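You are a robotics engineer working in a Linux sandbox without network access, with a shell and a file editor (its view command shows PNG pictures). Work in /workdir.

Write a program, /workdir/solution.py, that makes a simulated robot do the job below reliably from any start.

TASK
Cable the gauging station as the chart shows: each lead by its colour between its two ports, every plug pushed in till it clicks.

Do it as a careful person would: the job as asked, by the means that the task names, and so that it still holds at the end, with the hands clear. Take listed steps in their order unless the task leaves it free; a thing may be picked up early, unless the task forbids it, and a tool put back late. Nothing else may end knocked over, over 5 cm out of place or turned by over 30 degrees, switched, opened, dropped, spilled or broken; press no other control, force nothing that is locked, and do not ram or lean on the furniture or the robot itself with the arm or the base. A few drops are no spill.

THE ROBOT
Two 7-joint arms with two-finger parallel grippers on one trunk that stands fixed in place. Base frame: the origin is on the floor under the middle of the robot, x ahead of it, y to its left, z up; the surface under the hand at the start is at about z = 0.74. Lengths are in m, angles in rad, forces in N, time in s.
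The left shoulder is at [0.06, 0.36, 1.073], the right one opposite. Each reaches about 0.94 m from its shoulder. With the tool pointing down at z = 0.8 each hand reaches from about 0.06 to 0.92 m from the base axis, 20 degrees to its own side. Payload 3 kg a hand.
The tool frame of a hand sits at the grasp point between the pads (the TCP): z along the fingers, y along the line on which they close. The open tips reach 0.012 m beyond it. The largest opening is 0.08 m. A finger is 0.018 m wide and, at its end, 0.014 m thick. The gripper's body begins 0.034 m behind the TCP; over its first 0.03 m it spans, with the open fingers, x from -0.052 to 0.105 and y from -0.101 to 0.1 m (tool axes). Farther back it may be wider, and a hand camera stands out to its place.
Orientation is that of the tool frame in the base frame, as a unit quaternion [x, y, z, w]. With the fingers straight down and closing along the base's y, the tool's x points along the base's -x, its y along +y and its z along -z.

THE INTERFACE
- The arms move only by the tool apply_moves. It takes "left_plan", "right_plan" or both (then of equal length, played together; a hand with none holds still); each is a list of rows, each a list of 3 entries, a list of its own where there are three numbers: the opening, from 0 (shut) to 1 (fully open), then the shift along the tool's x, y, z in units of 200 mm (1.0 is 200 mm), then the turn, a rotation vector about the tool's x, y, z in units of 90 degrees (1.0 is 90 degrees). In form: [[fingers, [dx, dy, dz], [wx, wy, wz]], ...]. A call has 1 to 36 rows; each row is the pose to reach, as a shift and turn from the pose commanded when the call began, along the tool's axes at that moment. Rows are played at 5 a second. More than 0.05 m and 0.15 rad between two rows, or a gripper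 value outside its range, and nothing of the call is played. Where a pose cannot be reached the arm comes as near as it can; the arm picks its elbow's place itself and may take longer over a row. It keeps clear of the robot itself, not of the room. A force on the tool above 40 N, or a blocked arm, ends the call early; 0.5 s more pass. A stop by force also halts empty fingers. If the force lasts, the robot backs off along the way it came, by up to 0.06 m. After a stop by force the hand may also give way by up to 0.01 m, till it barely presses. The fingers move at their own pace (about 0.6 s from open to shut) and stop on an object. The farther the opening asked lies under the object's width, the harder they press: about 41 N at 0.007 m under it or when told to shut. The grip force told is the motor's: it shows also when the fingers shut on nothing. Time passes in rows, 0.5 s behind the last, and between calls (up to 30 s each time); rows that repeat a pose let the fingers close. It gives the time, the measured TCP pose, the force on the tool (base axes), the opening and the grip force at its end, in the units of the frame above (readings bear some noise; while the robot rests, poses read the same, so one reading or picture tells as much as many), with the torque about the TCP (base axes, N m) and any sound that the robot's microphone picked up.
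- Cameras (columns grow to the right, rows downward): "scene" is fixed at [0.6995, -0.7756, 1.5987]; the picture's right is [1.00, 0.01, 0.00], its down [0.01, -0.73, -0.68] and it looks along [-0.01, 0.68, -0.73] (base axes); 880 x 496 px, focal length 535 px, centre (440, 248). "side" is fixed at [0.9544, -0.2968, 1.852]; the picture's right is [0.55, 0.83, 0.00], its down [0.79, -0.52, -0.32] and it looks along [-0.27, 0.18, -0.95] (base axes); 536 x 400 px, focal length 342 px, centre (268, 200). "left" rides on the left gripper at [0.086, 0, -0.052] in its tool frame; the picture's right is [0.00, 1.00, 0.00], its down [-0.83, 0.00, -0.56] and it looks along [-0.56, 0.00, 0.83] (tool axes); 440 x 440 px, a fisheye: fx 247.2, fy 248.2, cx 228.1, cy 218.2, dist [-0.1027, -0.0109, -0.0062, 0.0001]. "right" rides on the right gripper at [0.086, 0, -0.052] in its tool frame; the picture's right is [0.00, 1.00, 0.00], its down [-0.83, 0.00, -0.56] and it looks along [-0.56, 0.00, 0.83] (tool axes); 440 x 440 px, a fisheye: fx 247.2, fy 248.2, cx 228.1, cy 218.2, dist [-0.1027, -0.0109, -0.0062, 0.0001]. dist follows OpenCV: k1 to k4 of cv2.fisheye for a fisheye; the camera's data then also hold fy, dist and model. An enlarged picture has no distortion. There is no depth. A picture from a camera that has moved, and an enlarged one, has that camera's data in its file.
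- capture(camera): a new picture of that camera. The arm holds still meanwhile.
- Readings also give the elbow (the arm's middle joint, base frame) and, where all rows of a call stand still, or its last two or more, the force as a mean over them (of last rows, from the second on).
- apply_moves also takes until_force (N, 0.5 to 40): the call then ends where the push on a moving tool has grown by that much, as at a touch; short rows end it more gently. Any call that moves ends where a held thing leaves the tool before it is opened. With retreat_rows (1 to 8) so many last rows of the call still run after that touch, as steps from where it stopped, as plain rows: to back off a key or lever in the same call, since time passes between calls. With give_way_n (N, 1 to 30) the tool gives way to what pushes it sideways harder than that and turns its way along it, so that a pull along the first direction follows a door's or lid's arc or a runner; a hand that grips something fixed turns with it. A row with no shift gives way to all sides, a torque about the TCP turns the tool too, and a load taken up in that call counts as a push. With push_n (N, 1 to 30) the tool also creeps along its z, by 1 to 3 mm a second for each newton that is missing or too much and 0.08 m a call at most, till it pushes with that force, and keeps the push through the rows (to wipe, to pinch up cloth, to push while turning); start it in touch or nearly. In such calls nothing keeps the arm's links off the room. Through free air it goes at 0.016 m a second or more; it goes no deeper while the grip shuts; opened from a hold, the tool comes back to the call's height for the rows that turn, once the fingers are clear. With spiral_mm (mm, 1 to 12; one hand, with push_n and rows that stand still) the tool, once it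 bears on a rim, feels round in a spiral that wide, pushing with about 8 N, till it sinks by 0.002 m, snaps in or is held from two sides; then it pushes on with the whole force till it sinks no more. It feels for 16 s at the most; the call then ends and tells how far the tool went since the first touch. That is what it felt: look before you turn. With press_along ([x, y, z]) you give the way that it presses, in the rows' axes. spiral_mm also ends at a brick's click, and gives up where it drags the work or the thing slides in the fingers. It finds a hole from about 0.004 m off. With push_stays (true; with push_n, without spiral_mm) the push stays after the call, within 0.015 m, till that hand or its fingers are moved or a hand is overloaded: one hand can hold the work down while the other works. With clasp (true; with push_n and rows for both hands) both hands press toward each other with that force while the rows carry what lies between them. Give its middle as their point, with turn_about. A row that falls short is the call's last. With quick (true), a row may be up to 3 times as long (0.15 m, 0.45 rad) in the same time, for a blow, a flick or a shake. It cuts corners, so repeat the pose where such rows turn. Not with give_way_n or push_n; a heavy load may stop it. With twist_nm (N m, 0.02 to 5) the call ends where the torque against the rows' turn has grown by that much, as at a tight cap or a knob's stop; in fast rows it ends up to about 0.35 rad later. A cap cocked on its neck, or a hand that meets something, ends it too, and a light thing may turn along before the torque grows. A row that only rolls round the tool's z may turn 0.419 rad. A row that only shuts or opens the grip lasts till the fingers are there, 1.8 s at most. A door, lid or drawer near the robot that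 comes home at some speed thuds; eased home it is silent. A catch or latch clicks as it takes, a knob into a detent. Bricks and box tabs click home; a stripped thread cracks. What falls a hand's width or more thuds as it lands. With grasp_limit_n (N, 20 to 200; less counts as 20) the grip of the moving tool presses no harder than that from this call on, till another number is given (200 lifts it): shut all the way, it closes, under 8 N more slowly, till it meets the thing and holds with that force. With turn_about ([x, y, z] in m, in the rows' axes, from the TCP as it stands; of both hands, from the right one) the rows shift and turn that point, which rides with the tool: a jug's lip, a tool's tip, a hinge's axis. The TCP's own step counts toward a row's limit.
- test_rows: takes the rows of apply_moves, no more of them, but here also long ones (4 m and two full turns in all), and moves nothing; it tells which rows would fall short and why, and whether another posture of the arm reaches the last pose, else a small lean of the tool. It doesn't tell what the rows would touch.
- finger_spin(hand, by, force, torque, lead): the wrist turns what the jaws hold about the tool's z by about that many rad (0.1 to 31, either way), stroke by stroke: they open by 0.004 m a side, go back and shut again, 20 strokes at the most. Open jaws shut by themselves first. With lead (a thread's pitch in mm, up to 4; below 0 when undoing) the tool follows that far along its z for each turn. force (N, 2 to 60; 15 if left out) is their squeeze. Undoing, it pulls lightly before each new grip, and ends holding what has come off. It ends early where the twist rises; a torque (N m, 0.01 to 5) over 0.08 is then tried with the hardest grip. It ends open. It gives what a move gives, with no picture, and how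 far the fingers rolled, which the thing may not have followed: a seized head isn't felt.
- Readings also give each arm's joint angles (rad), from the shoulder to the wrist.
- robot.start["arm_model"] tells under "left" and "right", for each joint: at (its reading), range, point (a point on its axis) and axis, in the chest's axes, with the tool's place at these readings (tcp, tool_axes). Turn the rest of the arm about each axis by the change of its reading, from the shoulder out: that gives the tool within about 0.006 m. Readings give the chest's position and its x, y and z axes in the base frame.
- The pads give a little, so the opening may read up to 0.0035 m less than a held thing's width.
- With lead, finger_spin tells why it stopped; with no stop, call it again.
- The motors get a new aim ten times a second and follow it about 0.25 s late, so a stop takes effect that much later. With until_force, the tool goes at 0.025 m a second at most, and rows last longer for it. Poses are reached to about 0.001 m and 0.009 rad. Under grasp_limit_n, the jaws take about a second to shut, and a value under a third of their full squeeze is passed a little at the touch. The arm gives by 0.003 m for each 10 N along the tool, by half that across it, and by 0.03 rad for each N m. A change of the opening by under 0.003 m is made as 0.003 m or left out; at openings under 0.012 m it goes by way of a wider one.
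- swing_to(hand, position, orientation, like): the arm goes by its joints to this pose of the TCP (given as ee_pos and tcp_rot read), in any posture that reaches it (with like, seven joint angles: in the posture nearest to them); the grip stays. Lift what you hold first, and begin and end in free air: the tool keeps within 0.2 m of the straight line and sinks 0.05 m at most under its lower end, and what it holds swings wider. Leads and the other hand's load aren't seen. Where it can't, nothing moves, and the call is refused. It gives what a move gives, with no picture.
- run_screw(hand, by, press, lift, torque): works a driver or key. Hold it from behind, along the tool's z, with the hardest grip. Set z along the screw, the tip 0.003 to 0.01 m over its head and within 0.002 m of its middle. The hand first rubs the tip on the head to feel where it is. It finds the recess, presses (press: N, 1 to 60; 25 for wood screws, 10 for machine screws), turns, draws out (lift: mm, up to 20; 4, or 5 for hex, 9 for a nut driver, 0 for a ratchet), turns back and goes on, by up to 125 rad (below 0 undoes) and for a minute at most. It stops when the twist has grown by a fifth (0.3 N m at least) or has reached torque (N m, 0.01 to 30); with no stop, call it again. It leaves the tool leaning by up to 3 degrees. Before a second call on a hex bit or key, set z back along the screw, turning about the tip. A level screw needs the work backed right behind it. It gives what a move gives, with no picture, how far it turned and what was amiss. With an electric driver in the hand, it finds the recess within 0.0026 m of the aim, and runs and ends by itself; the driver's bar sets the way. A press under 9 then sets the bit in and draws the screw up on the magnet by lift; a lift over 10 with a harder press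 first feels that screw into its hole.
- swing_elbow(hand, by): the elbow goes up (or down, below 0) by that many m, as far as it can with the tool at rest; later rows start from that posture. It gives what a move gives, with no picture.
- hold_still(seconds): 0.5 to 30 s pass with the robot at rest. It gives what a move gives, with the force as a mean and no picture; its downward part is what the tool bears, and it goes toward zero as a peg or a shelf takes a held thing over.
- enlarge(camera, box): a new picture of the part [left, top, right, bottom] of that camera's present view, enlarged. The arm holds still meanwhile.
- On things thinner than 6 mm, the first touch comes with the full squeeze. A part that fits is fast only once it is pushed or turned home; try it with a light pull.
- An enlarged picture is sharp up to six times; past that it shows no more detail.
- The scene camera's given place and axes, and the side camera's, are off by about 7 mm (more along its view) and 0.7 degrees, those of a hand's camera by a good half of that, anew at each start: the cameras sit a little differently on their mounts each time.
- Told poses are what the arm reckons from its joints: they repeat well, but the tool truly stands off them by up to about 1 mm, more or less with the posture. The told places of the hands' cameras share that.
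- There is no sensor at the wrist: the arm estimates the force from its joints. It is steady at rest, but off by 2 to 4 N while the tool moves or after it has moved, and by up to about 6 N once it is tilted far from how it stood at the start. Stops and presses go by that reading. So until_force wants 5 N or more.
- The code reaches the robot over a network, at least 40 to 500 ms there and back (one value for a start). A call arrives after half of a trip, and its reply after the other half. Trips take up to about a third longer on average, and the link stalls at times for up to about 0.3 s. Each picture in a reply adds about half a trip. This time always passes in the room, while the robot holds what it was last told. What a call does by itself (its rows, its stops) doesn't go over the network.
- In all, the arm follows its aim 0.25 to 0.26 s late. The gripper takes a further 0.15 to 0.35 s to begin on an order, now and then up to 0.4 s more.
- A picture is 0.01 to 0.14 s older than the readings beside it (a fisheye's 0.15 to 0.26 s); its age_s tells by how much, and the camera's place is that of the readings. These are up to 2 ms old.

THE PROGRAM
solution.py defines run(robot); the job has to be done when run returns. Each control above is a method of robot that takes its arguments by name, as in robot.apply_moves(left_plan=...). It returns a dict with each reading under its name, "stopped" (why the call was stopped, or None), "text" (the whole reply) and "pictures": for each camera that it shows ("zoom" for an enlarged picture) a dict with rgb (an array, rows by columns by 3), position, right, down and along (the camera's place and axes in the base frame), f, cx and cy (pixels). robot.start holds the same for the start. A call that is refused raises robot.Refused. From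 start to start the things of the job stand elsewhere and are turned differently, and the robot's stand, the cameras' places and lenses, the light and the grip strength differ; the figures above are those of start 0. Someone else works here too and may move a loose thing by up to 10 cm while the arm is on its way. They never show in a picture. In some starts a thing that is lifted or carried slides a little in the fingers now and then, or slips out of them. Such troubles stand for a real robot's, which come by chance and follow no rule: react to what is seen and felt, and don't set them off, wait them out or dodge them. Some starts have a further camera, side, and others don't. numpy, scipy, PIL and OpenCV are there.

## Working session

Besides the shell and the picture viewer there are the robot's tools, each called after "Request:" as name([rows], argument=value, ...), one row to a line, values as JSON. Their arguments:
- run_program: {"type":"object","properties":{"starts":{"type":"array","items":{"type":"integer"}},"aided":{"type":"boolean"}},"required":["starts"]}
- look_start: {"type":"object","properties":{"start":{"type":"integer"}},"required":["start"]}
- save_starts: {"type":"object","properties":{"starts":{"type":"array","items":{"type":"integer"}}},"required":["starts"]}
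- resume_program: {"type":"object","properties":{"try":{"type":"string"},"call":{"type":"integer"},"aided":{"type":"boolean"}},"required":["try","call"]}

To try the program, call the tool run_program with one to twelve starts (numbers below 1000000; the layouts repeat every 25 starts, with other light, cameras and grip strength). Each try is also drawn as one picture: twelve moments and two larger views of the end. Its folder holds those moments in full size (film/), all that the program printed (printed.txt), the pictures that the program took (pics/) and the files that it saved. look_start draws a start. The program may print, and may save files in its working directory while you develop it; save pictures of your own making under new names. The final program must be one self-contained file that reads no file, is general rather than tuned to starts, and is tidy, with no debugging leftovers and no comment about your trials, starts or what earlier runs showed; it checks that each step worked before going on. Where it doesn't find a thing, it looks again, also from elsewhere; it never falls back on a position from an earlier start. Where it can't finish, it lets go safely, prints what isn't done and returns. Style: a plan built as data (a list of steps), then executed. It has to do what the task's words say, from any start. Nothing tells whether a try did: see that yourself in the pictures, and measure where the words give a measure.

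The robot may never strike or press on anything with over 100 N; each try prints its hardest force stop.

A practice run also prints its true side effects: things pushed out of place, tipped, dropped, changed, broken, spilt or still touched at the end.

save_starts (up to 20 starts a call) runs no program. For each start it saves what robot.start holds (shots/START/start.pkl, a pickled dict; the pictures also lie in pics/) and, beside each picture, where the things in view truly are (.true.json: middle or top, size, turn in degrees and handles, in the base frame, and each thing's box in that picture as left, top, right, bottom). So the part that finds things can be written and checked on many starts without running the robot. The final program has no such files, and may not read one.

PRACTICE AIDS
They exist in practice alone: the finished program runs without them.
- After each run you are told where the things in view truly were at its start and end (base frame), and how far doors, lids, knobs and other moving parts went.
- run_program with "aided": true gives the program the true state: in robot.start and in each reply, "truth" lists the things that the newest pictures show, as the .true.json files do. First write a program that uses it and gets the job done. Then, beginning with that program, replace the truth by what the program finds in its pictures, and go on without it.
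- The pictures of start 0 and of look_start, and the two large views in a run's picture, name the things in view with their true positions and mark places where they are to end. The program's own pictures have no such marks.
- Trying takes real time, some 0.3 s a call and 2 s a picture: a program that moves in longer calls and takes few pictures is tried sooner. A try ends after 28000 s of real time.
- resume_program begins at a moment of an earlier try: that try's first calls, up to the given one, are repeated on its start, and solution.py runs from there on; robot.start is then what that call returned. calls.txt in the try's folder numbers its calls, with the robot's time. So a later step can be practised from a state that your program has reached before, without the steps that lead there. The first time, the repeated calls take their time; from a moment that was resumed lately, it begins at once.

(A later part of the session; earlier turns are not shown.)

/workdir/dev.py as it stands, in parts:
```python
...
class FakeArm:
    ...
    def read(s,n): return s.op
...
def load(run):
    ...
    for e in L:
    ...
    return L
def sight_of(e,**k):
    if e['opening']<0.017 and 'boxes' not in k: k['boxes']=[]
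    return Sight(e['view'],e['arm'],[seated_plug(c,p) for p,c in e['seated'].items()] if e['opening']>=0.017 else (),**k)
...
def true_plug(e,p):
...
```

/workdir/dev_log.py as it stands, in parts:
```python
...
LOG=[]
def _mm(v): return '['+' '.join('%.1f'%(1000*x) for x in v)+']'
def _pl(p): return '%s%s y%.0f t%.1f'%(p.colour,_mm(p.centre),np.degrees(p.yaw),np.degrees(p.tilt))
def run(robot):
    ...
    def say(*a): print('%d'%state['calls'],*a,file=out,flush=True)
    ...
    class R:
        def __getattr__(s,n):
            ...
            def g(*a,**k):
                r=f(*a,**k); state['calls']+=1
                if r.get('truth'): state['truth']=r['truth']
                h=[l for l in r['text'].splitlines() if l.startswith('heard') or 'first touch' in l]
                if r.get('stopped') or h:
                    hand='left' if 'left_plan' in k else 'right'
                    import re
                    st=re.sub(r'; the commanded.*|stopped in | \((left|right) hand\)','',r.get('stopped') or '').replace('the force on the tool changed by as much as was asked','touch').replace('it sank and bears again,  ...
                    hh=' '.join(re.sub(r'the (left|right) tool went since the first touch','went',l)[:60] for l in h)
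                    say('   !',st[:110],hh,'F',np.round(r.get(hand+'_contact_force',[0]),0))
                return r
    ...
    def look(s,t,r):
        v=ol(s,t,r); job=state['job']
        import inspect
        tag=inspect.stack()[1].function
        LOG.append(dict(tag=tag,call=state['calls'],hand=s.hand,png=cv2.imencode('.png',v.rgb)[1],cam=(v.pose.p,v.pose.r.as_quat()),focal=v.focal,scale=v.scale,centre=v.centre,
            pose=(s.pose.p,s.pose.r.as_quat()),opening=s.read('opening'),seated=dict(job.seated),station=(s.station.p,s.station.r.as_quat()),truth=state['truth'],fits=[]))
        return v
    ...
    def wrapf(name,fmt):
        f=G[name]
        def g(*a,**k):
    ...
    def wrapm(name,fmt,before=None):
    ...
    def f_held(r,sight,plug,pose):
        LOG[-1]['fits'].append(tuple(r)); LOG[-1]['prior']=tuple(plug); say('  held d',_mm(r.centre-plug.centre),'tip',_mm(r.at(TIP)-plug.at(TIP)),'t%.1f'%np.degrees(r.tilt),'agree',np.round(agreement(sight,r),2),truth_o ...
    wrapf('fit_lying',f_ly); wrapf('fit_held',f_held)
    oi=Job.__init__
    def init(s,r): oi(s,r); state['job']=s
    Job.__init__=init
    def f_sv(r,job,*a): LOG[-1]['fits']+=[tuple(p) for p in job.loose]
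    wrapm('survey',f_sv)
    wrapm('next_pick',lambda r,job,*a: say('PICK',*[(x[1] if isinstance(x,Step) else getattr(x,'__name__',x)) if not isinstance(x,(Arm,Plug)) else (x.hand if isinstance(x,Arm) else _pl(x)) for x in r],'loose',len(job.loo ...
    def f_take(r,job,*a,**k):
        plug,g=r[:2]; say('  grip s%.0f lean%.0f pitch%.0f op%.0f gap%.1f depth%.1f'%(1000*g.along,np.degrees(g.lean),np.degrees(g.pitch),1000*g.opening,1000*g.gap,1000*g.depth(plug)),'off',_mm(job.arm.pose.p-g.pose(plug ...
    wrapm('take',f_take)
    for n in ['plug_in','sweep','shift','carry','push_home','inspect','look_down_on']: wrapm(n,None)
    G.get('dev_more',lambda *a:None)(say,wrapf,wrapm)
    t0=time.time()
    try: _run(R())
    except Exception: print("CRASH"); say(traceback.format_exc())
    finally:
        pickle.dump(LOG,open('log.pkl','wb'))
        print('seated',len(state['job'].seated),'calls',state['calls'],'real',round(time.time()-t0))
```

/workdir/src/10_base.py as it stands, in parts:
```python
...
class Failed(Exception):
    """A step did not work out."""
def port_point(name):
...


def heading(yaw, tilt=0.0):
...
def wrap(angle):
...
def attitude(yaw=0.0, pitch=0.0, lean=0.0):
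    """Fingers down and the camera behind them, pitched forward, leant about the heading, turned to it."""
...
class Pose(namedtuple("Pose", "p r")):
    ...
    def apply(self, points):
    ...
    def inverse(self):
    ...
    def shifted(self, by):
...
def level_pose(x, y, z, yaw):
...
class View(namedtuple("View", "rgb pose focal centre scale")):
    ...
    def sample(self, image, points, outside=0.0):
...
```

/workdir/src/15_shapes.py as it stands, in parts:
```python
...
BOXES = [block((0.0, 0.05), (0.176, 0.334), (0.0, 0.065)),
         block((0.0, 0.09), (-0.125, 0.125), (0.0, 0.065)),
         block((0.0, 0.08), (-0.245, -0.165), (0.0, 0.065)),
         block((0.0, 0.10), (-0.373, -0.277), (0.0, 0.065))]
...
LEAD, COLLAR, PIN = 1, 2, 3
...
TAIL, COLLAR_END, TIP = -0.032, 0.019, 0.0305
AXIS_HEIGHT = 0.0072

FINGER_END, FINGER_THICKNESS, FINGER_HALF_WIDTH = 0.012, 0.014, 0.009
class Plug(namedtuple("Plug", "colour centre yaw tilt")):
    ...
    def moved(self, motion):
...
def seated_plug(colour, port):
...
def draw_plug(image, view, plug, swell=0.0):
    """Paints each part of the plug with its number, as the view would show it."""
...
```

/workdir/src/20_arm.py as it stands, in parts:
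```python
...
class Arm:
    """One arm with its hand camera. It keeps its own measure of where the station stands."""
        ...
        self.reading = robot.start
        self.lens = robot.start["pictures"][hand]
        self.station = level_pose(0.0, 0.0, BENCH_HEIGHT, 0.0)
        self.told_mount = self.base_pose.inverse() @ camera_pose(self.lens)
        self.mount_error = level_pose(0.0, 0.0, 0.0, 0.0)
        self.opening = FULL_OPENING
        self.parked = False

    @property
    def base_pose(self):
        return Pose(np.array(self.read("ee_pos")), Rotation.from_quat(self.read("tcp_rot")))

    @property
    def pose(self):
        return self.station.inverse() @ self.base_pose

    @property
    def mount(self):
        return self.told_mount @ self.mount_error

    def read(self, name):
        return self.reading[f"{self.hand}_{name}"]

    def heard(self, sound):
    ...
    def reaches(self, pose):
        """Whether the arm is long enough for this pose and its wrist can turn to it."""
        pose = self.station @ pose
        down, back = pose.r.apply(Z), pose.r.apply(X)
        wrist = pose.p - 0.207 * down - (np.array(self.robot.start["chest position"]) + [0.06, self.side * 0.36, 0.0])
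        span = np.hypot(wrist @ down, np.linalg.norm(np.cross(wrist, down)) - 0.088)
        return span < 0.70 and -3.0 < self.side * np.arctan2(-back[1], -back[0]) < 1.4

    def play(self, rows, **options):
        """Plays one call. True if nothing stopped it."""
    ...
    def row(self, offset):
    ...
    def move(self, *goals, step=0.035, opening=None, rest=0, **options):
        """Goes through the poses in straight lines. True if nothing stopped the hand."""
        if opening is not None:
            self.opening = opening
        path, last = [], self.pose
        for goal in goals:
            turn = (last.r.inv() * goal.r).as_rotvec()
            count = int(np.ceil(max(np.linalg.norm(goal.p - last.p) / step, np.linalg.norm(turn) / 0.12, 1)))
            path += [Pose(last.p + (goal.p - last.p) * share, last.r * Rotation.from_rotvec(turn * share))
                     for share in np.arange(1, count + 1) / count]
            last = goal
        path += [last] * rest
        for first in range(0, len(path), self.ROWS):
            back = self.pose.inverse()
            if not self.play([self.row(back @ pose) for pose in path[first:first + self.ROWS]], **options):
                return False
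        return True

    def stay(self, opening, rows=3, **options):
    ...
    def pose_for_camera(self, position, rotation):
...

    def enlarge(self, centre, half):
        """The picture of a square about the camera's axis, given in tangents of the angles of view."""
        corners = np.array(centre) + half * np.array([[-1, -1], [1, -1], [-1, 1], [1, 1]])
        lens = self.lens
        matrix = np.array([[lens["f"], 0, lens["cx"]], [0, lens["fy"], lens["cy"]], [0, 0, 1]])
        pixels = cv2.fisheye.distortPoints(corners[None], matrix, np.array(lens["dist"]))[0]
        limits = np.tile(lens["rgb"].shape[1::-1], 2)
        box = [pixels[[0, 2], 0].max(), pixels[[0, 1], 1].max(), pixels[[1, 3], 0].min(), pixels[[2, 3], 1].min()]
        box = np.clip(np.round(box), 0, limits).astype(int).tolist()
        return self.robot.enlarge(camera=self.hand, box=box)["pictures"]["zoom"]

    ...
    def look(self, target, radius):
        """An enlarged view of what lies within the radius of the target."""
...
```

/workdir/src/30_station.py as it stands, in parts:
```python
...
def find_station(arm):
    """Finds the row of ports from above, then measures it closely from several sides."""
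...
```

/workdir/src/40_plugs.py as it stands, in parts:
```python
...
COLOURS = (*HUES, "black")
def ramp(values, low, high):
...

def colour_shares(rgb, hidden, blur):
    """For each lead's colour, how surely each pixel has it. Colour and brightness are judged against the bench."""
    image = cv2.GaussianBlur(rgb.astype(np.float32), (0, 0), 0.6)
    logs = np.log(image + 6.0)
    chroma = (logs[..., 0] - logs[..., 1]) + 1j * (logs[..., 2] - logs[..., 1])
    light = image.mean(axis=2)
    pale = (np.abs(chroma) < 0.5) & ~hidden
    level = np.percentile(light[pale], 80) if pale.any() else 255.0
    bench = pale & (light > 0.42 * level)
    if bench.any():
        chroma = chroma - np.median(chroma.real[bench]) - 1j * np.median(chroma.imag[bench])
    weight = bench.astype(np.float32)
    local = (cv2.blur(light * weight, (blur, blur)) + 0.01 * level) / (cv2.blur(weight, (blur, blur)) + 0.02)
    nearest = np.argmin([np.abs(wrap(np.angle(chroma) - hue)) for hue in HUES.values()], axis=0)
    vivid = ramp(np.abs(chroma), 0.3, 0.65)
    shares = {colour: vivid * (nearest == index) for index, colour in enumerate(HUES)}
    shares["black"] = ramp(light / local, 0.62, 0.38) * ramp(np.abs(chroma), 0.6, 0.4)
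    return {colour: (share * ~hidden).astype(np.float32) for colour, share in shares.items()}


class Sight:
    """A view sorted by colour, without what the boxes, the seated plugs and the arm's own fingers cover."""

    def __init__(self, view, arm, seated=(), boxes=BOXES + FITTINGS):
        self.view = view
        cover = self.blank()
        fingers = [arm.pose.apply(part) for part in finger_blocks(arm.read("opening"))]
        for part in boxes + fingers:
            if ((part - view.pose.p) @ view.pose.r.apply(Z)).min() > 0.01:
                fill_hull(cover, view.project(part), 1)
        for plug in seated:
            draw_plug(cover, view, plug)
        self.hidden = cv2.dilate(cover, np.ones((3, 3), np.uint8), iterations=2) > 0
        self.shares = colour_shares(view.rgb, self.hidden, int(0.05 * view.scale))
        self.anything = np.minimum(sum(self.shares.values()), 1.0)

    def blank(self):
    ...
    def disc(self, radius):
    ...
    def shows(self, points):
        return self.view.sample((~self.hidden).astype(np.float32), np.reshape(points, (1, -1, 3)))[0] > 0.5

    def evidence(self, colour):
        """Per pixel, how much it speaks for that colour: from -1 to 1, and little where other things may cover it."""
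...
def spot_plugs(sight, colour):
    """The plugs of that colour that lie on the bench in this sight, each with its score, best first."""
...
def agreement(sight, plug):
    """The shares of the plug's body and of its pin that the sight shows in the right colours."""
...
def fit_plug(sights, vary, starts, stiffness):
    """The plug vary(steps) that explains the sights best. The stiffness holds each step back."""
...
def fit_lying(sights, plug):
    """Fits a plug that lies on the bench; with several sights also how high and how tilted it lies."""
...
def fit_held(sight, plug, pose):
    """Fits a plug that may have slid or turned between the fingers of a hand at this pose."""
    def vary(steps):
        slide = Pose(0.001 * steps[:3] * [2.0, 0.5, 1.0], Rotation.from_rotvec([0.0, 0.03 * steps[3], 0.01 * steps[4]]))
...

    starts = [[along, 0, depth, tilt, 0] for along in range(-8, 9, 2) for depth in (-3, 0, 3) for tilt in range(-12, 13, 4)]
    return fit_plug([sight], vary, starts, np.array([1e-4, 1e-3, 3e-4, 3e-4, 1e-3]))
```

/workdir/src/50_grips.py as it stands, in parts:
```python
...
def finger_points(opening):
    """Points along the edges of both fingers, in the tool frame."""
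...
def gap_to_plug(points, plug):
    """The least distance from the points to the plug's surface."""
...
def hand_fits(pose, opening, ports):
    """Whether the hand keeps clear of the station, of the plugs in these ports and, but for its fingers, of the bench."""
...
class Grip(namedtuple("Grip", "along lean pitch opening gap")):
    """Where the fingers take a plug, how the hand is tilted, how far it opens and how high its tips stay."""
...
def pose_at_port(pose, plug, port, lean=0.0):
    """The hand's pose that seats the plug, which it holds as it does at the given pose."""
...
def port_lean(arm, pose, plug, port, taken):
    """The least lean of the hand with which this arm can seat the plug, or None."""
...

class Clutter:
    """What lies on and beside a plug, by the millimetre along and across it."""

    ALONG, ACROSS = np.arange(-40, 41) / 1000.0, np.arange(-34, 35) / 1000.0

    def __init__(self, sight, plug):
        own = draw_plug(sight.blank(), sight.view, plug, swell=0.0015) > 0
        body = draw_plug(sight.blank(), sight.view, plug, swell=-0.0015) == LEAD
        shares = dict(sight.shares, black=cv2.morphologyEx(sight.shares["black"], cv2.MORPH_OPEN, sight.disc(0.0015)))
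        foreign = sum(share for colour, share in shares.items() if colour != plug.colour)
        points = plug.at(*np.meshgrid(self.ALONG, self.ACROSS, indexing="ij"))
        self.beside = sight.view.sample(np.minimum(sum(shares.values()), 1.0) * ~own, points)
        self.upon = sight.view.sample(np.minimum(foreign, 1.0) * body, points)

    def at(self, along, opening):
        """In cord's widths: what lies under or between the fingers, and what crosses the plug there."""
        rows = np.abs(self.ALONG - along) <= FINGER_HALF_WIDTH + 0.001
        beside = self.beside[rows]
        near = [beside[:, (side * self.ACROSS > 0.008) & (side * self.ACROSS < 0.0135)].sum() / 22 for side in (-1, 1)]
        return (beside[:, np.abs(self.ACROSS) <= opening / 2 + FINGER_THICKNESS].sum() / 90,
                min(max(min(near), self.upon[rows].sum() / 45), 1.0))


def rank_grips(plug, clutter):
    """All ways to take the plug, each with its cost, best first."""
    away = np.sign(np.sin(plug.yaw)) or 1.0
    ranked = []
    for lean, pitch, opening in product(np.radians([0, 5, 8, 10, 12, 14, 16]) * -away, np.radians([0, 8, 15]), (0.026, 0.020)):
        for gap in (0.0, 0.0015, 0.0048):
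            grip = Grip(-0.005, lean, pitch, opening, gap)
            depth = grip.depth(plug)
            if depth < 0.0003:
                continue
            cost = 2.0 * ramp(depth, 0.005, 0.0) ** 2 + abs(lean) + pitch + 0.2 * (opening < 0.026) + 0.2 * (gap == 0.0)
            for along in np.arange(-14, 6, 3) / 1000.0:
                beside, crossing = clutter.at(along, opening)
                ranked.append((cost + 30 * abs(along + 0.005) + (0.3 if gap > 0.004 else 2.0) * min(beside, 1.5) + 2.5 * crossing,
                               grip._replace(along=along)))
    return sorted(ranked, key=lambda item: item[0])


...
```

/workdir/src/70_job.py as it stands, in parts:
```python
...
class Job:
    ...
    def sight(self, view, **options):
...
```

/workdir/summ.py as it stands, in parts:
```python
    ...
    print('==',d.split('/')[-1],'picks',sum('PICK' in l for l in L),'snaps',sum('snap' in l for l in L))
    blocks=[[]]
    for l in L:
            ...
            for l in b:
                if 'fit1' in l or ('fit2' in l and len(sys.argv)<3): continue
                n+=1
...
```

```bash
cd /workdir && python - <<'EOF'
def sub(p,a,b,n=1):
    s=open(p).read(); assert s.count(a)>=1,(p,a); open(p,'w').write(s.replace(a,b))
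sub('src/40_plugs.py','def colour_shares(rgb, hidden, blur):','def colour_shares(rgb, hidden, blur, vividness):')
sub('src/40_plugs.py','ramp(np.abs(chroma), 0.3, 0.65)','ramp(np.abs(chroma) / vividness, 0.65, 1.35)')
sub('src/40_plugs.py','ramp(np.abs(chroma), 0.6, 0.4)','ramp(np.abs(chroma) / vividness, 1.25, 0.85)')
sub('src/40_plugs.py','boxes=BOXES + FITTINGS):','boxes=BOXES + FITTINGS, vividness=0.48):')
sub('src/40_plugs.py','int(0.05 * view.scale))','int(0.05 * view.scale), vividness)')
EOF
cat > t3.py <<'EOF'
from dev import *
import dev
def scorer(sight,colour,wc):
    lead, pin = sight.evidence(colour), sight.evidence("yellow")
    thick = cv2.morphologyEx(((lead > 0) | sight.hidden).astype(np.uint8), cv2.MORPH_OPEN, sight.disc(0.0031))
    lead[(lead > 0) & (cv2.dilate(thick, sight.disc(0.001)) == 0)] = 0.0
    col=np.where(sight.hidden,0,1-2*sight.anything).astype(np.float32)
    def score(plug):
        labels = draw_plug(sight.blank(), sight.view, plug)
        return sum(w * cv2.mean(layer, mask)[0] * cv2.countNonZero(mask) for w, layer, mask in [(1.0, lead, cv2.compare(labels, LEAD, cv2.CMP_EQ)),(2.0, pin, cv2.compare(labels, PIN, cv2.CMP_EQ)),(wc,col,cv2.compare(labels, COLLAR, cv2.CMP_EQ))])
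    return score
def fit(sight,plug,pose,stiff):
    def vary(steps):
        slide = Pose(0.001 * steps[:3] * [2.0, 0.5, 1.0], Rotation.from_rotvec([0.0, 0.03 * steps[3], 0.01 * steps[4]]))
        return plug.moved(pose @ slide @ pose.inverse())
    starts = [[along, 0, depth, tilt, 0] for along in (-4,0,4) for depth in (-3, 0, 3) for tilt in (-6,0,6)]
    return fit_plug([sight], vary, starts, np.array(stiff))
E=[e for r in sys.argv[1:] for e in load(r) if e['tag']=='plug_in' and e['plugs']]
for viv,wc,stiff in [(0.48,0,[2e-3,1e-3,3e-4,1e-3,1e-3]),(0.25,0,[2e-3,1e-3,3e-4,1e-3,1e-3]),(0.25,0.7,[2e-3,1e-3,3e-4,1e-3,1e-3]),(0.25,0.7,[6e-4,1e-3,3e-4,4e-4,1e-3])]:
    dev.plug_scorer=lambda s,c:scorer(s,c,wc); out={}
    for e in E:
        s=sight_of(e,vividness=viv); pr=Plug(*e['prior']); c,t=true_plug(e,pr)
        for name,(ds,dz,dt) in dict(none=(0,0,0),z=(0,3,0),s=(6,0,0),t=(0,0,8)).items():
            p=fit(s,Plug(pr.colour,c+[ds/1000,0,dz/1000],pr.yaw,t+np.radians(dt)),e['arm'].pose,stiff)
            d=(p.centre-c)*1000; out.setdefault(name,[]).append([d[0],np.degrees(p.tilt-t),d[2]+30*(p.tilt-t)])
    print(viv,wc,stiff)
    for k,a in out.items(): a=np.array(a); print('  ',k,'mean',np.round(a.mean(0),1),'sd',np.round(a.std(0),1),'max',np.round(np.abs(a).max(0),1))
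EOF
time python t3.py 009_start0 010_start1 010_start5
```

```text
0.48 0 [0.002, 0.001, 0.0003, 0.001, 0.001]
   none mean [ 0.5 -1.  -0.4] sd [0.9 1.6 2.1] max [2.7 4.5 7.8]
   z mean [ 0.1 -1.   0.1] sd [0.8 1.3 0.9] max [1.8 3.2 2.1]
   s mean [ 3.2  0.2 -1.3] sd [1.7 2.  2.5] max [6.6 5.2 8.5]
   t mean [1.8 2.1 0.6] sd [1.1 1.5 0.9] max [3.5 5.  2.3]
0.25 0 [0.002, 0.001, 0.0003, 0.001, 0.001]
   none mean [ 0.  -0.3  0.4] sd [1.  1.5 0.7] max [2.2 4.9 1.6]
   z mean [-0.2 -0.6  0.5] sd [1.  1.4 0.8] max [2.3 3.4 1.8]
   s mean [ 2.3  0.8 -0.3] sd [1.8 1.8 1. ] max [6.1 4.9 2.8]
   t mean [1.2 2.2 0.9] sd [1.1 2.3 1.4] max [3.3 9.3 5.8]
0.25 0.7 [0.002, 0.001, 0.0003, 0.001, 0.001]
   none mean [-0.2 -0.7  0.4] sd [1.  1.4 0.8] max [2.5 2.5 1.8]
   z mean [-0.5 -0.9  0.5] sd [0.9 1.4 0.8] max [2.4 2.8 1.8]
   s mean [ 1.8  0.  -0.2] sd [1.8 1.8 0.9] max [5.4 4.3 2.7]
   t mean [0.6 0.8 0.7] sd [1.3 2.6 1.2] max [4.4 9.9 4.9]
0.25 0.7 [0.0006, 0.001, 0.0003, 0.0004, 0.001]
   none mean [-0.3 -0.8  0.5] sd [1.5 1.5 0.9] max [4.  3.  2.5]
   z mean [-0.8 -1.   0.6] sd [1.3 1.5 0.8] max [3.9 3.1 2.4]
   s mean [ 0.9 -0.2  0.2] sd [2.3 2.1 1. ] max [6.1 4.8 2.9]
   t mean [0.1 0.1 0.7] sd [1.8 3.  1.2] max [ 5.9 11.   4.6]
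real	2m27.825s
user	2m27.753s
sys	0m0.156s
```

```bash
cd /workdir && python - <<'EOF'
def sub(p,a,b,n=1):
    s=open(p).read(); assert s.count(a)>=1,(p,a); open(p,'w').write(s.replace(a,b))
sub('src/40_plugs.py','''    starts = [[along, 0, depth, tilt, 0] for along in range(-8, 9, 2) for depth in (-3, 0, 3) for tilt in range(-12, 13, 4)]
    return fit_plug([sight], vary, starts, np.array([1e-4, 1e-3, 3e-4, 3e-4, 1e-3]))
''','''    starts = list(product((-6, -3, 0, 3, 6), [0], (-3, 0, 3), range(-12, 13, 4), [0]))
    return fit_plug([sight], vary, starts, np.array([1.5e-3, 1e-3, 3e-4, 7e-4, 1e-3]))


def fit_seated(sight, plug):
    """Fits a plug that may stand out of its port."""
    def vary(steps):
        return plug._replace(centre=plug.centre + 0.001 * np.r_[steps, 0.0])

    return fit_plug([sight], vary, [(out, 0) for out in range(-12, 1, 3)], np.array([1e-4, 2e-3]))


def trace_cord(sight, plug):
    """Places along the cord behind the plug, each with the heading that leads back to the plug."""
    point, yaw = plug.at(TAIL) * [1, 1, 0] + CORD_RADIUS * Z, plug.yaw
    turns, places, lost = np.linspace(-0.5, 0.5, 21), [], 0
    for _ in range(30):
        rays = np.array([-heading(yaw + turn) for turn in turns])
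        ahead = point + rays[:, None] * np.arange(0.002, 0.013, 0.002)[:, None]
        seen = sight.view.sample(sight.shares[plug.colour], ahead).mean(axis=1)
        seen = ndimage.uniform_filter1d(seen, 5) - 0.2 * turns ** 2
        lost = lost + 1 if seen.max() < 0.5 else 0
        if lost > 4:
            break
        yaw = wrap(yaw + turns[seen.argmax()])
        point = point - 0.005 * heading(yaw)
        if not lost:
            places.append(Plug(plug.colour, point, yaw, 0.0))
    return places
''')
sub('src/40_plugs.py','''        return self.view.sample((~self.hidden).astype(np.float32), np.reshape(points, (1, -1, 3)))[0] > 0.5''','''        return self.view.sample((~self.hidden).astype(np.float32), points) > 0.5''')
sub('src/15_shapes.py','AXIS_HEIGHT = 0.0072','AXIS_HEIGHT, CORD_RADIUS = 0.0072, 0.0022')
sub('src/20_arm.py','''            back = self.pose.inverse()
            if not self.play([self.row(back @ pose) for pose in path[first:first + self.ROWS]], **options):
                return False
        return True
''','''            part, back = path[first:first + self.ROWS], self.pose.inverse()
            if not (self.play([self.row(back @ pose) for pose in part], **options) and self.is_at(part[-1])):
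                return False
        return True

    def is_at(self, pose):
        miss = self.pose.inverse() @ pose
        return np.linalg.norm(miss.p) < 0.007 and miss.r.magnitude() < 0.05

    def go(self, *goals, **options):
        if not self.move(*goals, **options):
            raise Failed(f"the {self.hand} hand was held up")
''')
sub('src/20_arm.py','''        pose = self.station @ pose
        down, back = pose.r.apply(Z), pose.r.apply(X)
        wrist = pose.p - 0.207 * down - (np.array(self.robot.start["chest position"]) + [0.06, self.side * 0.36, 0.0])
''','''        down, back = pose.r.apply(Z), (self.station.r * pose.r).apply(X)
        wrist = pose.p - 0.207 * down - self.shoulder
''')
sub('src/20_arm.py','''    def read(self, name):''','''    @property
    def shoulder(self):
        return self.station.inverse().apply(self.robot.start["chest position"] + np.array([0.06, self.side * 0.36, 0.0]))

    def read(self, name):''')
sub('src/20_arm.py','''    def enlarge(self''','''    def pose_over(self, target, height):
        """A pose within reach from which the camera looks down on the target, as steeply as it can."""
        home = (self.shoulder - target) * [1, 1, 0]
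        for back in np.arange(0.01, 0.3, 0.015):
            camera = target + back * home / np.linalg.norm(home) + height * Z
            pose = self.pose_for_camera(camera, attitude(pitch=1.5 * back - 0.3))
            if self.reaches(pose.shifted(0.015 * X)):
                break
        return pose

    def enlarge(self''')
s=open('src/50_grips.py').read()
s=s[:s.index('class Clutter')]+'''class Clutter:
    """What a sight from above shows on and beside a plug."""

    def __init__(self, sight, plug):
        own = draw_plug(sight.blank(), sight.view, plug, swell=0.0015) > 0
        body = draw_plug(sight.blank(), sight.view, plug, swell=-0.0015) == LEAD
        shares = dict(sight.shares, black=cv2.morphologyEx(sight.shares["black"], cv2.MORPH_OPEN, sight.disc(0.0015)))
        foreign = sum(share for colour, share in shares.items() if colour != plug.colour)
        self.view = sight.view
        self.beside = np.minimum(sum(shares.values()), 1.0) * ~own
        self.upon = np.minimum(foreign, 1.0) * body

    def at(self, place, along, opening):
        """How many cords lie under or between fingers that open so far there, and how surely one crosses there."""
        across = np.arange(-30, 31) / 1000.0
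        points = place.at(*np.meshgrid(along + np.arange(-10, 11) / 1000.0, across, indexing="ij"))
        beside = self.view.sample(self.beside, points).sum(axis=0)
        swept = (np.abs(across) > 0.0045) & (np.abs(across) <= opening / 2 + FINGER_THICKNESS)
        flanks = [beside[np.abs(side * across - 0.011) < 0.0025].sum() / 22 for side in (-1, 1)]
        return beside[swept].sum() / 90, min(max(min(flanks), self.view.sample(self.upon, points).sum() / 45), 1.0)


def rank_grips(place, clutter, alongs):
    """The ways to take hold at these places along a plug or cord, each with its cost, best first."""
    away = -1.0 if np.sin(place.yaw) > 0 else 1.0
    ranked = []
    for opening in (0.026, 0.020):
        crowding = [clutter.at(place, along, opening) for along in alongs]
        for lean, pitch, gap in product(np.radians([0, 5, 8, 10, 12, 14]), np.radians([0, 8, 15]), (0.0, 0.0015, 0.0048)):
            grip = Grip(np.median(alongs), away * lean, pitch, opening, gap)
            depth = grip.depth(place)
            cost = 2.0 * ramp(depth, 0.005, 0.0) ** 2 + lean + 2 * pitch + 0.2 * (opening < 0.026) + 0.2 * (gap == 0.0)
            ranked += [(cost + 30 * abs(along - grip.along) + (0.3 if gap > 0.004 else 1.5) * min(beside, 1.5) + 2.5 * crossing,
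                        place, grip._replace(along=along))
                       for along, (beside, crossing) in zip(alongs, crowding) if depth > 0.0005]
    return sorted(ranked, key=lambda item: item[0])


def firm_grips(plug, clutter):
    """The ranked grips by which a plug can be pushed into a port."""
    return rank_grips(plug, clutter, np.arange(-14, 5, 3) / 1000.0)


def loose_grips(sight, plug):
    """The ranked grips by which a plug can be pulled aside: anywhere from its pin to its cord, either way round."""
    clutter = Clutter(sight, plug)
    places = [Plug(plug.colour, plug.at(along), plug.yaw, 0.0) for along in (0.029, 0.013, 0.005, -0.004, -0.013, -0.022)]
    ranked = [(cost + 8 * np.linalg.norm(place.centre - plug.centre), turned, grip)
              for place in places + trace_cord(sight, plug)[3::2]
              for turned in (place, place._replace(yaw=wrap(place.yaw + np.pi)))
              for cost, _, grip in rank_grips(turned, clutter, [0.0])]
    return sorted(ranked, key=lambda item: item[0])


def choose_grip(arm, ranked, others, taken, port=None):
    """The first of the ranked grips that this arm can make, and seat the plug with if a port is named; else None."""
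    leans = {}
    for cost, place, grip in ranked:
        pose = grip.pose(place)
        if not arm.reaches(pose):
            continue
        if port:
            if grip.pitch not in leans:
                leans[grip.pitch] = port_lean(arm, pose, place, port, taken)
            if leans[grip.pitch] is None:
                continue
        fingers = pose.apply(finger_points(grip.opening))
        if hand_fits(pose, grip.opening, taken) and all(
                gap_to_plug(fingers, other) > (0.001 if port else -0.0015)
                for other in others if np.linalg.norm(other.centre - pose.p) < 0.08):
            return cost, place, grip
    return None


def sweep_pose(arm, plug, taken):
    """Where the shut fingers fit between the plug and the boxes, to draw it away from them; else None."""
    options = []
    for x, along in product(np.arange(-0.014, plug.centre[0] + 0.008, -0.003), (-0.003, -0.015, 0.01, -0.025, 0.022)):
        pose = Pose(np.array([x, plug.at(along)[1], 0.0155]), attitude(pitch=0.26))
        if arm.reaches(pose) and hand_fits(pose, 0.0, taken):
            gap = gap_to_plug(pose.apply(finger_points(0.0)), plug)
            options.append((0.2 * abs(along + 0.003) - min(gap, 0.003), pose))
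    return min(options, key=lambda option: option[0])[1] if options else None


'''
open('src/50_grips.py','w').write(s)
EOF
cat > src/70_job.py <<'EOF'
# ------------------------------------------------------------------------------------------------- the job

Step = namedtuple("Step", "colour port")
Task = namedtuple("Task", "cost action arm plug port")

CARRY_HEIGHT, CLEAR_OF_BOXES = 0.075, -0.115
HELD_OPENING = (0.0115, 0.0158)


def shade(plug, port):
    """How much a cord that runs from this port would be in the way of the plug."""
    return np.exp(-((plug.centre[1] - PORTS[port]) / 0.045) ** 2) * (1.0 + 3.0 * ramp(plug.centre[0], -0.13, -0.09))


def apart_from(plug, plugs):
    return [other for other in plugs if np.linalg.norm(other.centre - plug.centre) > 0.01]


class Job:
    def __init__(self, robot):
        self.arms = {hand: Arm(robot, hand, self.listen) for hand in SIDES}
        self.arm = None
        self.plan = []
        self.seated = {}
        self.sights, self.loose = [], []
        self.setbacks, self.shifts = [], dict.fromkeys(COLOURS, 0)
        self.clicked = self.popped = False

    def listen(self, arm):
        self.clicked |= arm.heard("snap")
        self.popped |= arm.heard("pop")

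    # Getting about

    def rise(self, arm):
        """Takes the hand up and away from the boxes."""
        pose = arm.pose
        if pose.p[2] < 0.08:
            arm.move(pose.shifted((0.085 - pose.p[2]) * Z), step=0.01)
        if pose.p[2] < 0.15:
            arm.move(Pose(np.array([min(pose.p[0], -0.09), pose.p[1], 0.17]), pose.r))

    def park(self, arm):
        if not arm.parked:
            self.rise(arm)
            arm.go(arm.station.inverse() @ Pose(np.array([0.42, arm.side * 0.5, 1.08]), attitude()))
            arm.parked = True

    def use(self, arm):
        for other in self.arms.values():
            if other is not arm:
                self.park(other)
        self.arm = arm
        return arm

    def locate(self, hand):
        find_station(self.use(self.arms[hand]))

    # Looking

    def sight(self, view):
        return Sight(view, self.arm, [seated_plug(colour, port) for port, colour in self.seated.items()])

    def look_down(self, target, height, radius):
        self.rise(self.arm)
        self.arm.go(self.arm.pose_over(target, height), opening=FULL_OPENING, rest=2)
        return self.arm.look(target, radius)

    def missing(self, colour):
        return 2 - list(self.seated.values()).count(colour)

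    def spot(self, sight):
        """The loose plugs in a sight, each with its score."""
        return [(score, plug) for colour in COLOURS if self.missing(colour) for score, plug in spot_plugs(sight, colour)
                if plug.centre[0] < -0.006]

    def survey(self):
        """Finds the loose plugs, from more places while some are missing. Gives each with its best sight."""
        self.sights, found = [], []
        for x, y in [(-0.14, 0.13), (-0.14, -0.13), (-0.16, 0.33), (-0.16, -0.3), (-0.26, 0.12), (-0.26, -0.12), (-0.07, 0.0)]:
            self.sights.append(self.sight(self.look_down(np.array([x, self.arm.side * y, 0.0]), 0.34, 0.19)))
            found += [(score, plug, self.sights[-1]) for score, plug in self.spot(self.sights[-1])]
            kept, self.loose = [], []
            for score, plug, sight in sorted(found, key=lambda item: -item[0]):
                wanted = sum(other.colour == plug.colour for other in self.loose) < self.missing(plug.colour)
                if wanted and len(apart_from(plug, self.loose)) == len(self.loose):
                    kept.append((score, plug, sight))
                    self.loose.append(plug)
            if sum(score > 0.62 for score, _, _ in kept) == len(self.plan):
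                break
        return [(plug, sight) for _, plug, sight in kept]

    def measure(self, plug, radius):
        """Looks at the plug from above. Gives it as measured, the sight, and the other plugs there."""
        sight = self.sight(self.look_down(plug.centre, 0.25, radius))
        found = [other for _, other in self.spot(sight)]
        same = [other for other in found if other.colour == plug.colour and np.linalg.norm(other.centre - plug.centre) < 0.018]
        if not same:
            raise Failed("the plug has moved")
        plug = fit_lying([sight], same[0])
        return plug, sight, apart_from(plug, found)

    def inspect(self):
        """Looks at the seated plugs. One that is gone goes back on the plan; one that stands out is pushed home."""
        self.popped = False
        for hand, ports in [("left", list(PORTS)[:3]), ("left", list(PORTS)[3:6]), ("right", list(PORTS)[6:8]), ("right", list(PORTS)[8:])]:
            middle = np.mean([port_point(port) for port in ports], axis=0) - 0.03 * X
            ports = [port for port in ports if port in self.seated]
            if not ports:
                continue
            arm = self.use(self.arms[hand])
            sight = Sight(self.look_down(middle, 0.24, 0.085), arm, boxes=BOXES)
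            for port in ports:
                seated = seated_plug(self.seated[port], port)
                plug = fit_seated(sight, seated)
                present = agreement(sight, plug)[0] > 0.5
                if not present or plug.centre[0] < seated.centre[0] - 0.0035:
                    self.plan.append(Step(self.seated.pop(port), port))
                    if present:
                        self.attempt(Task(0.0, self.push_again, arm, plug, port))

    # Deciding what comes next

    def setbacks_at(self, plug):
        return sum(other.colour == plug.colour and np.linalg.norm(other.centre - plug.centre) < 0.03 for other in self.setbacks)

    def tasks_for(self, plug, sight):
        """What can be done with this plug: plugging it in where its grip is good enough, else making room for it."""
        ports = [step.port for step in self.plan if step.colour == plug.colour]
        others = apart_from(plug, self.loose)
        ranked = firm_grips(plug, Clutter(sight, plug))
        worry = 0.8 * self.setbacks_at(plug)
        tasks, good = [], False
        for arm, port in product(self.arms.values(), ports):
            choice = choose_grip(arm, ranked, others, self.seated, port)
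            if choice:
                poor = choice[0] + worry > 1.7 + 0.5 * self.shifts[plug.colour]
                good |= not poor
                harm = sum(shade(other, port) for other in others)
                tasks.append(Task(choice[0] + worry + harm + 3.0 * poor, self.plug_in, arm, plug, port))
        for arm in [] if good else self.arms.values():
            if plug.centre[0] > -0.075 and sweep_pose(arm, plug, self.seated):
                in_lane = any(abs(other.centre[1] - plug.centre[1]) < 0.05 and -0.125 < other.centre[0] < plug.centre[0]
                              for other in others)
                tasks.append(Task(1.5 + 2.5 * in_lane + 1.5 * worry, self.sweep, arm, plug, None))
            choice = choose_grip(arm, loose_grips(sight, plug), others, self.seated)
            if choice:
                tasks.append(Task(2.5 + choice[0] + worry, self.shift, arm, plug, None))
        return tasks

    def next_task(self):
        """The task that is easiest now and leaves the least in the way of the rest."""
        def cost(task):
            urgency = sum(shade(task.plug, step.port) for step in self.plan)
            return task.cost - 0.3 * urgency + 0.4 * (task.arm is not self.arm)

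        tasks = [task for plug, sight in self.survey() for task in self.tasks_for(plug, sight)]
        if not tasks:
            self.use(next(arm for arm in self.arms.values() if arm is not self.arm))
            raise Failed("no loose plug is within reach")
        return min(tasks, key=cost)

    def free_spot(self, plug):
        """The hand's pose that lays the held plug down where the bench is clear."""
        arm, pose = self.arm, self.arm.pose
        spots = [Plug(plug.colour, np.array([x, plug.centre[1] + by, AXIS_HEIGHT + 0.0015]), yaw, plug.tilt)
                 for x, by, yaw in product(np.arange(-0.2, -0.11, 0.02), np.arange(-0.14, 0.15, 0.02), (-1.1, -0.5, 0.0, 0.5, 1.1))]
        along, across = np.mgrid[-0.04:0.04:0.003, -0.032:0.033:0.003].reshape(2, -1)
        points = np.array([spot.at(along, across) for spot in spots])
        crowding = np.min([np.where(sight.shows(points), sight.view.sample(sight.anything, points), 1.0)
                           for sight in self.sights], axis=0).mean(axis=1)
        anchors = [port_point(port) - 0.05 * X for port, colour in self.seated.items() if colour == plug.colour]

        def cost(index):
            spot = spots[index]
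            return (12 * crowding[index] + 2 * np.linalg.norm(spot.centre - plug.centre) + 0.2 * abs(spot.yaw)
                    + 0.15 * abs(wrap(spot.yaw - plug.yaw)) + 3 * max(abs(spot.centre[1]) - 0.12, 0.0) + self.setbacks_at(spot)
                    + sum(20 * max(np.linalg.norm(spot.at(TAIL) - anchor) - 0.3, 0.0) for anchor in anchors))

        for index in sorted(range(len(spots)), key=cost):
            goal = level_pose(*spots[index].centre, spots[index].yaw) @ level_pose(*plug.centre, plug.yaw).inverse() @ pose
            if arm.reaches(goal) and hand_fits(goal, 0.026, self.seated):
                return goal
        return Pose(np.array([min(pose.p[0], CLEAR_OF_BOXES), pose.p[1], 0.016]), pose.r)

    # Handling a plug

    def hover(self, pose):
        """Brings the open hand over a pose near the bench."""
        above = pose @ level_pose(0.0, 0.0, -0.05, 0.0)
        self.arm.go(Pose(np.array([min(above.p[0], -0.09), above.p[1], 0.15]), above.r))
        self.arm.go(above, step=0.02, rest=2)

    def lower(self, pose):
        """Goes down to the pose, or till the fingers touch. True if they came within 4 mm of it."""
        if self.arm.move(pose @ level_pose(0.0, 0.0, -0.012, 0.0), step=0.003, until_force=7):
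            self.arm.move(pose, step=0.0011, until_force=6)
        return np.linalg.norm(self.arm.pose.p - pose.p) < 0.004

    def grasp(self, place, grip):
        arm = self.arm
        arm.stay(grip.opening)
        self.lower(grip.pose(place))
        if arm.pose.inverse().apply(place.at(grip.along))[2] > FINGER_END:
            raise Failed("the fingers met something")
        arm.stay(0.0, rows=4)
        self.check_hold(0.0012, 0.019)

    def check_hold(self, least, most):
        if not least < self.arm.read("opening") < most:
            raise Failed("the fingers don't hold the plug")

    def carry(self, *goals):
        self.arm.go(*goals, step=0.005, until_force=12)
        self.check_hold(0.0012, 0.019)

    def lay_down(self, plug):
        arm = self.arm
        goal = self.free_spot(plug)
        height = max(arm.pose.p[2], goal.p[2] + 0.04)
        self.carry(*[Pose(np.array([x, y, height]), turn) for x, y, turn in [
            (*arm.pose.p[:2], arm.pose.r), (min(arm.pose.p[0], CLEAR_OF_BOXES), arm.pose.p[1], arm.pose.r), (*goal.p[:2], goal.r)]])
        self.lower(goal)
        arm.stay(arm.read("opening") + 0.01)

    def sweep(self, plug, _):
        """Draws a plug that lies too near the boxes away from them."""
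        arm = self.arm
        plug = self.measure(plug, 0.085)[0]
        pose = sweep_pose(arm, plug, self.seated)
        if pose is None:
            raise Failed("no room behind the plug")
        arm.stay(0.002)
        self.hover(pose)
        arm.go(pose.shifted(0.03 * Z), step=0.004, until_force=8)
        arm.move(pose, step=0.0015, until_force=6)
        arm.go(arm.pose.shifted((-0.092 - arm.pose.p[0]) * X + 0.0005 * Z), step=0.004, until_force=10)
        arm.move(arm.pose.shifted(0.004 * X + 0.004 * Z))

    def shift(self, plug, _):
        """Pulls a plug out from among others and lays it down in the clear."""
        arm = self.arm
        plug, sight, others = self.measure(plug, 0.13)
        spread = 0.5 * self.setbacks_at(plug)
        ranked = sorted(loose_grips(sight, plug), key=lambda item: item[0] + spread * np.random.random())
        choice = choose_grip(arm, ranked, others, self.seated)
        if not choice:
            raise Failed("no room for the fingers")
        _, place, grip = choice
        self.hover(grip.pose(place))
        self.grasp(place, grip)
        held = plug.moved(arm.pose.inverse())
        ahead = (place.centre - plug.centre) @ plug.axis > -0.008
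        self.draw_out(plug.axis if ahead else -heading(place.yaw) * np.sign(place.axis @ (plug.centre - place.centre)), 0.05)
        self.lay_down(plug.moved(arm.pose @ grip.pose(place).inverse()))

    def draw_out(self, direction, distance):
        """Slides what the hand holds along the bench, out from under any cord, as far as there is room."""
        for length in np.arange(distance, 0.0, -0.01):
            goal = self.arm.pose.shifted(length * direction * [1, 1, 0] + 0.003 * Z)
            if goal.p[0] > -0.24 and self.arm.reaches(goal) and hand_fits(goal, 0.014, self.seated):
                return self.carry(goal)

    def plug_in(self, plug, port):
        arm = self.arm
        rough, top, others = self.measure(plug, 0.085)
        clutter = Clutter(top, rough)
        choice = choose_grip(arm, firm_grips(rough, clutter), others, self.seated, port)
        if not choice:
            raise Failed("no room for the fingers")
        grip = choice[2]
        self.hover(grip.pose(rough))
        near = self.sight(arm.look(rough.centre, 0.055))
        plug = fit_lying([top, near], rough)
        if min(agreement(near, plug)[0] / 0.7, agreement(top, plug)[0] / 0.85) < agreement(top, rough)[0]:
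            raise Failed("the plug has moved")
        self.grasp(plug, grip)
        self.check_hold(*HELD_OPENING)
        held = plug.moved(arm.pose.inverse())
        grasped = arm.pose
        if clutter.at(rough, 0.022, grip.opening)[1] > 0.4:
            self.draw_out(-plug.axis, 0.04)
        lifted = arm.pose.shifted(0.035 * Z)
        self.carry(lifted, Pose(np.array([min(lifted.p[0], CLEAR_OF_BOXES), lifted.p[1], CARRY_HEIGHT]), lifted.r))
        self.insert(plug.moved(arm.pose @ grasped.inverse()), port)

    def insert(self, plug, port):
        """Takes the held plug to the port and pushes it in till it clicks."""
        arm = self.arm
        lean = port_lean(arm, arm.pose, plug, port, self.seated) or 0.0
        for force, spiral in [(20, 4), (26, 7)]:
            before = arm.pose
            self.carry(pose_at_port(before, plug, port, lean).shifted([-0.105, 0.0, 0.025]))
            arm.stay(0.0, rows=2)
            self.check_hold(*HELD_OPENING)
            before, plug = arm.pose, plug.moved(arm.pose @ before.inverse())
            plug = fit_held(Sight(arm.look(plug.centre, 0.04), arm, boxes=[], vividness=0.25), plug, before)
            seat = pose_at_port(before, plug, port, lean)
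            self.carry(seat.shifted([-0.033, 0.0, 0.012]), seat.shifted(-0.027 * X))
            self.clicked = False
            arm.move(seat.shifted(-0.0155 * X), step=0.0015, until_force=6)
            if self.push_home(plug.colour, port, force, spiral):
                return
            self.carry(arm.pose.shifted(-0.03 * X))
            plug = plug.moved(arm.pose @ before.inverse())
        self.lay_down(plug)
        raise Failed("the plug did not click")

    def push_home(self, colour, port, force, spiral):
        arm = self.arm
        self.check_hold(*HELD_OPENING)
        arm.stay(0.0, push_n=force, spiral_mm=spiral, press_along=arm.pose.r.inv().apply(X).tolist())
        if self.clicked:
            self.seated[port] = colour
            self.plan.remove(Step(colour, port))
            arm.stay(0.026)
        return self.clicked

    def push_again(self, plug, port):
        """Takes a plug that stands out of its port, draws it and inserts it anew."""
        arm = self.arm
        grip = Grip(-0.008, 0.0, 0.0, 0.026, 0.0)
        self.hover(grip.pose(plug))
        self.grasp(plug, grip)
        grasped = arm.pose
        arm.go(grasped.shifted(-0.03 * X), step=0.002)
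        self.insert(plug.moved(arm.pose @ grasped.inverse()), port)

    def let_go(self):
        """Lowers what the hand may still hold to the bench, and opens it."""
        arm = self.arm
        if arm.opening == 0.0:
            if arm.read("opening") > 0.0012 and arm.pose.p[2] > 0.025:
                pose = arm.pose
                arm.move(pose.shifted(min(CLEAR_OF_BOXES - pose.p[0], 0.0) * X), step=0.005, until_force=12)
                self.lower(arm.pose.shifted((0.018 - arm.pose.p[2]) * Z))
            arm.stay(max(arm.read("opening") + 0.01, 0.02))

    # Working through the plan

    def attempt(self, task):
        try:
            self.use(task.arm)
            task.action(task.plug, task.port)
            if task.port is None:
                self.shifts[task.plug.colour] += 1
                self.setbacks.append(task.plug)
        except Failed as failure:
            print(f"Trying again: {failure}.")
            self.setbacks.append(task.plug)
            self.let_go()

    def connect(self):
        idle = 0
        while self.plan and idle < 12:
            before = len(self.plan)
            try:
                self.attempt(self.next_task())
                if self.popped or not self.plan:
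                    self.inspect()
            except Failed as failure:
                print(f"Trying again: {failure}.")
                idle += 2
            idle = 0 if len(self.plan) < before else idle + 1


WIRING = {"red": ("DIAM", "CH 3"), "yellow": ("LENGTH", "CH 1"), "blue": ("RUN-OUT", "CH 2"),
          "green": ("BORE", "CH 4"), "black": ("DATA", "PRINT")}


def run(robot):
    job = Job(robot)
    job.locate("right")
    job.locate("left")
    job.plan = [Step(colour, port) for colour, ports in WIRING.items() for port in ports]
    job.connect()
    for arm in job.arms.values():
        job.park(arm)
    for step in job.plan:
        print(f"Not done: the {step.colour} lead is not in {step.port}.")
EOF
python - <<'EOF'
p='/workdir/dev_log.py'
s=open(p).read()
a=s.index("    wrapm('next_pick'"); b=s.index("    G.get('dev_more'")
s=s[:a]+'''    wrapm('next_task',lambda r,job,*a: say('PICK',r.action.__name__,r.port or '',r.arm.hand,_pl(r.plug),'c%.1f'%r.cost,'loose %d/%d'%(len(job.loose),len(job.plan)),'views',len(job.sights),'t',round(job.arm.reading['clock'])))
    def b_grasp(job,plug,g): say('  grip s%.0f lean%.0f pitch%.0f op%.0f gap%.1f depth%.1f'%(1000*g.along,np.degrees(g.lean),np.degrees(g.pitch),1000*g.opening,1000*g.gap,1000*g.depth(plug)),_mm(plug.centre) if g.along==0 else '')
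    def f_grasp(r,job,plug,g): say('  off',_mm(job.arm.pose.p-g.pose(plug).p),'op %.1f'%(1000*job.arm.read('opening')))
    wrapm('grasp',f_grasp,b_grasp)
    wrapm('draw_out',None,lambda job,d,l: say('  draw_out',l))
    wrapm('free_spot',lambda r,job,p: say('  spot',_mm(r.p)))
    def f_seat(r,sight,plug): LOG[-1]['fits'].append(tuple(r)); say('  seat',r.colour,_mm(r.centre-plug.centre),np.round(agreement(sight,r),2))
    wrapf('fit_seated',f_seat)
    for n in ['plug_in','sweep','shift','carry','push_home','inspect','measure','insert','hover','lay_down','look_down','push_again']: wrapm(n,None)
'''+s[b:]
s=s.replace("tag=inspect.stack()[1].function","tag=[f.function for f in inspect.stack()[1:] if f.function not in('g','look_down')][0]")
s=s.replace("if l.startswith('heard') or 'first touch' in l]","if l.startswith('heard') or 'first touch' in l or 'out of reach' in l]").replace("l)[:60] for l in h","l)[:130 if 'reach' in l else 60] for l in h")
open(p,'w').write(s)
p='/workdir/summ.py'
s=open(p).read()
s=s.replace("if 'fit1' in l or","if 'fit1' in l or ' seat ' in l or 'NOTE' in l or")
s=s.replace("    blocks=[[]]","    S=[re.findall(r'-?[0-9.]+',l)[1:] for l in L if ' seat ' in l]\n    if S: print('   seats x',min(float(s[0]) for s in S),max(float(s[0]) for s in S),'agree',min(float(s[3]) for s in S),'n',len(S))\n    blocks=[[]]")
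open(p,'w').write(s)
p='/workdir/dev.py'
s=open(p).read()
s=s.replace("if e['opening']<0.017 and 'boxes' not in k: k['boxes']=[]","if e['opening']<0.017 and 'boxes' not in k: k={'boxes':[],'vividness':0.25,**k}\n    if e['tag']=='inspect': return Sight(e['view'],e['arm'],boxes=BOXES)")
open(p,'w').write(s)
EOF
./build.sh dev_log.py
```

```text
(no output)
```

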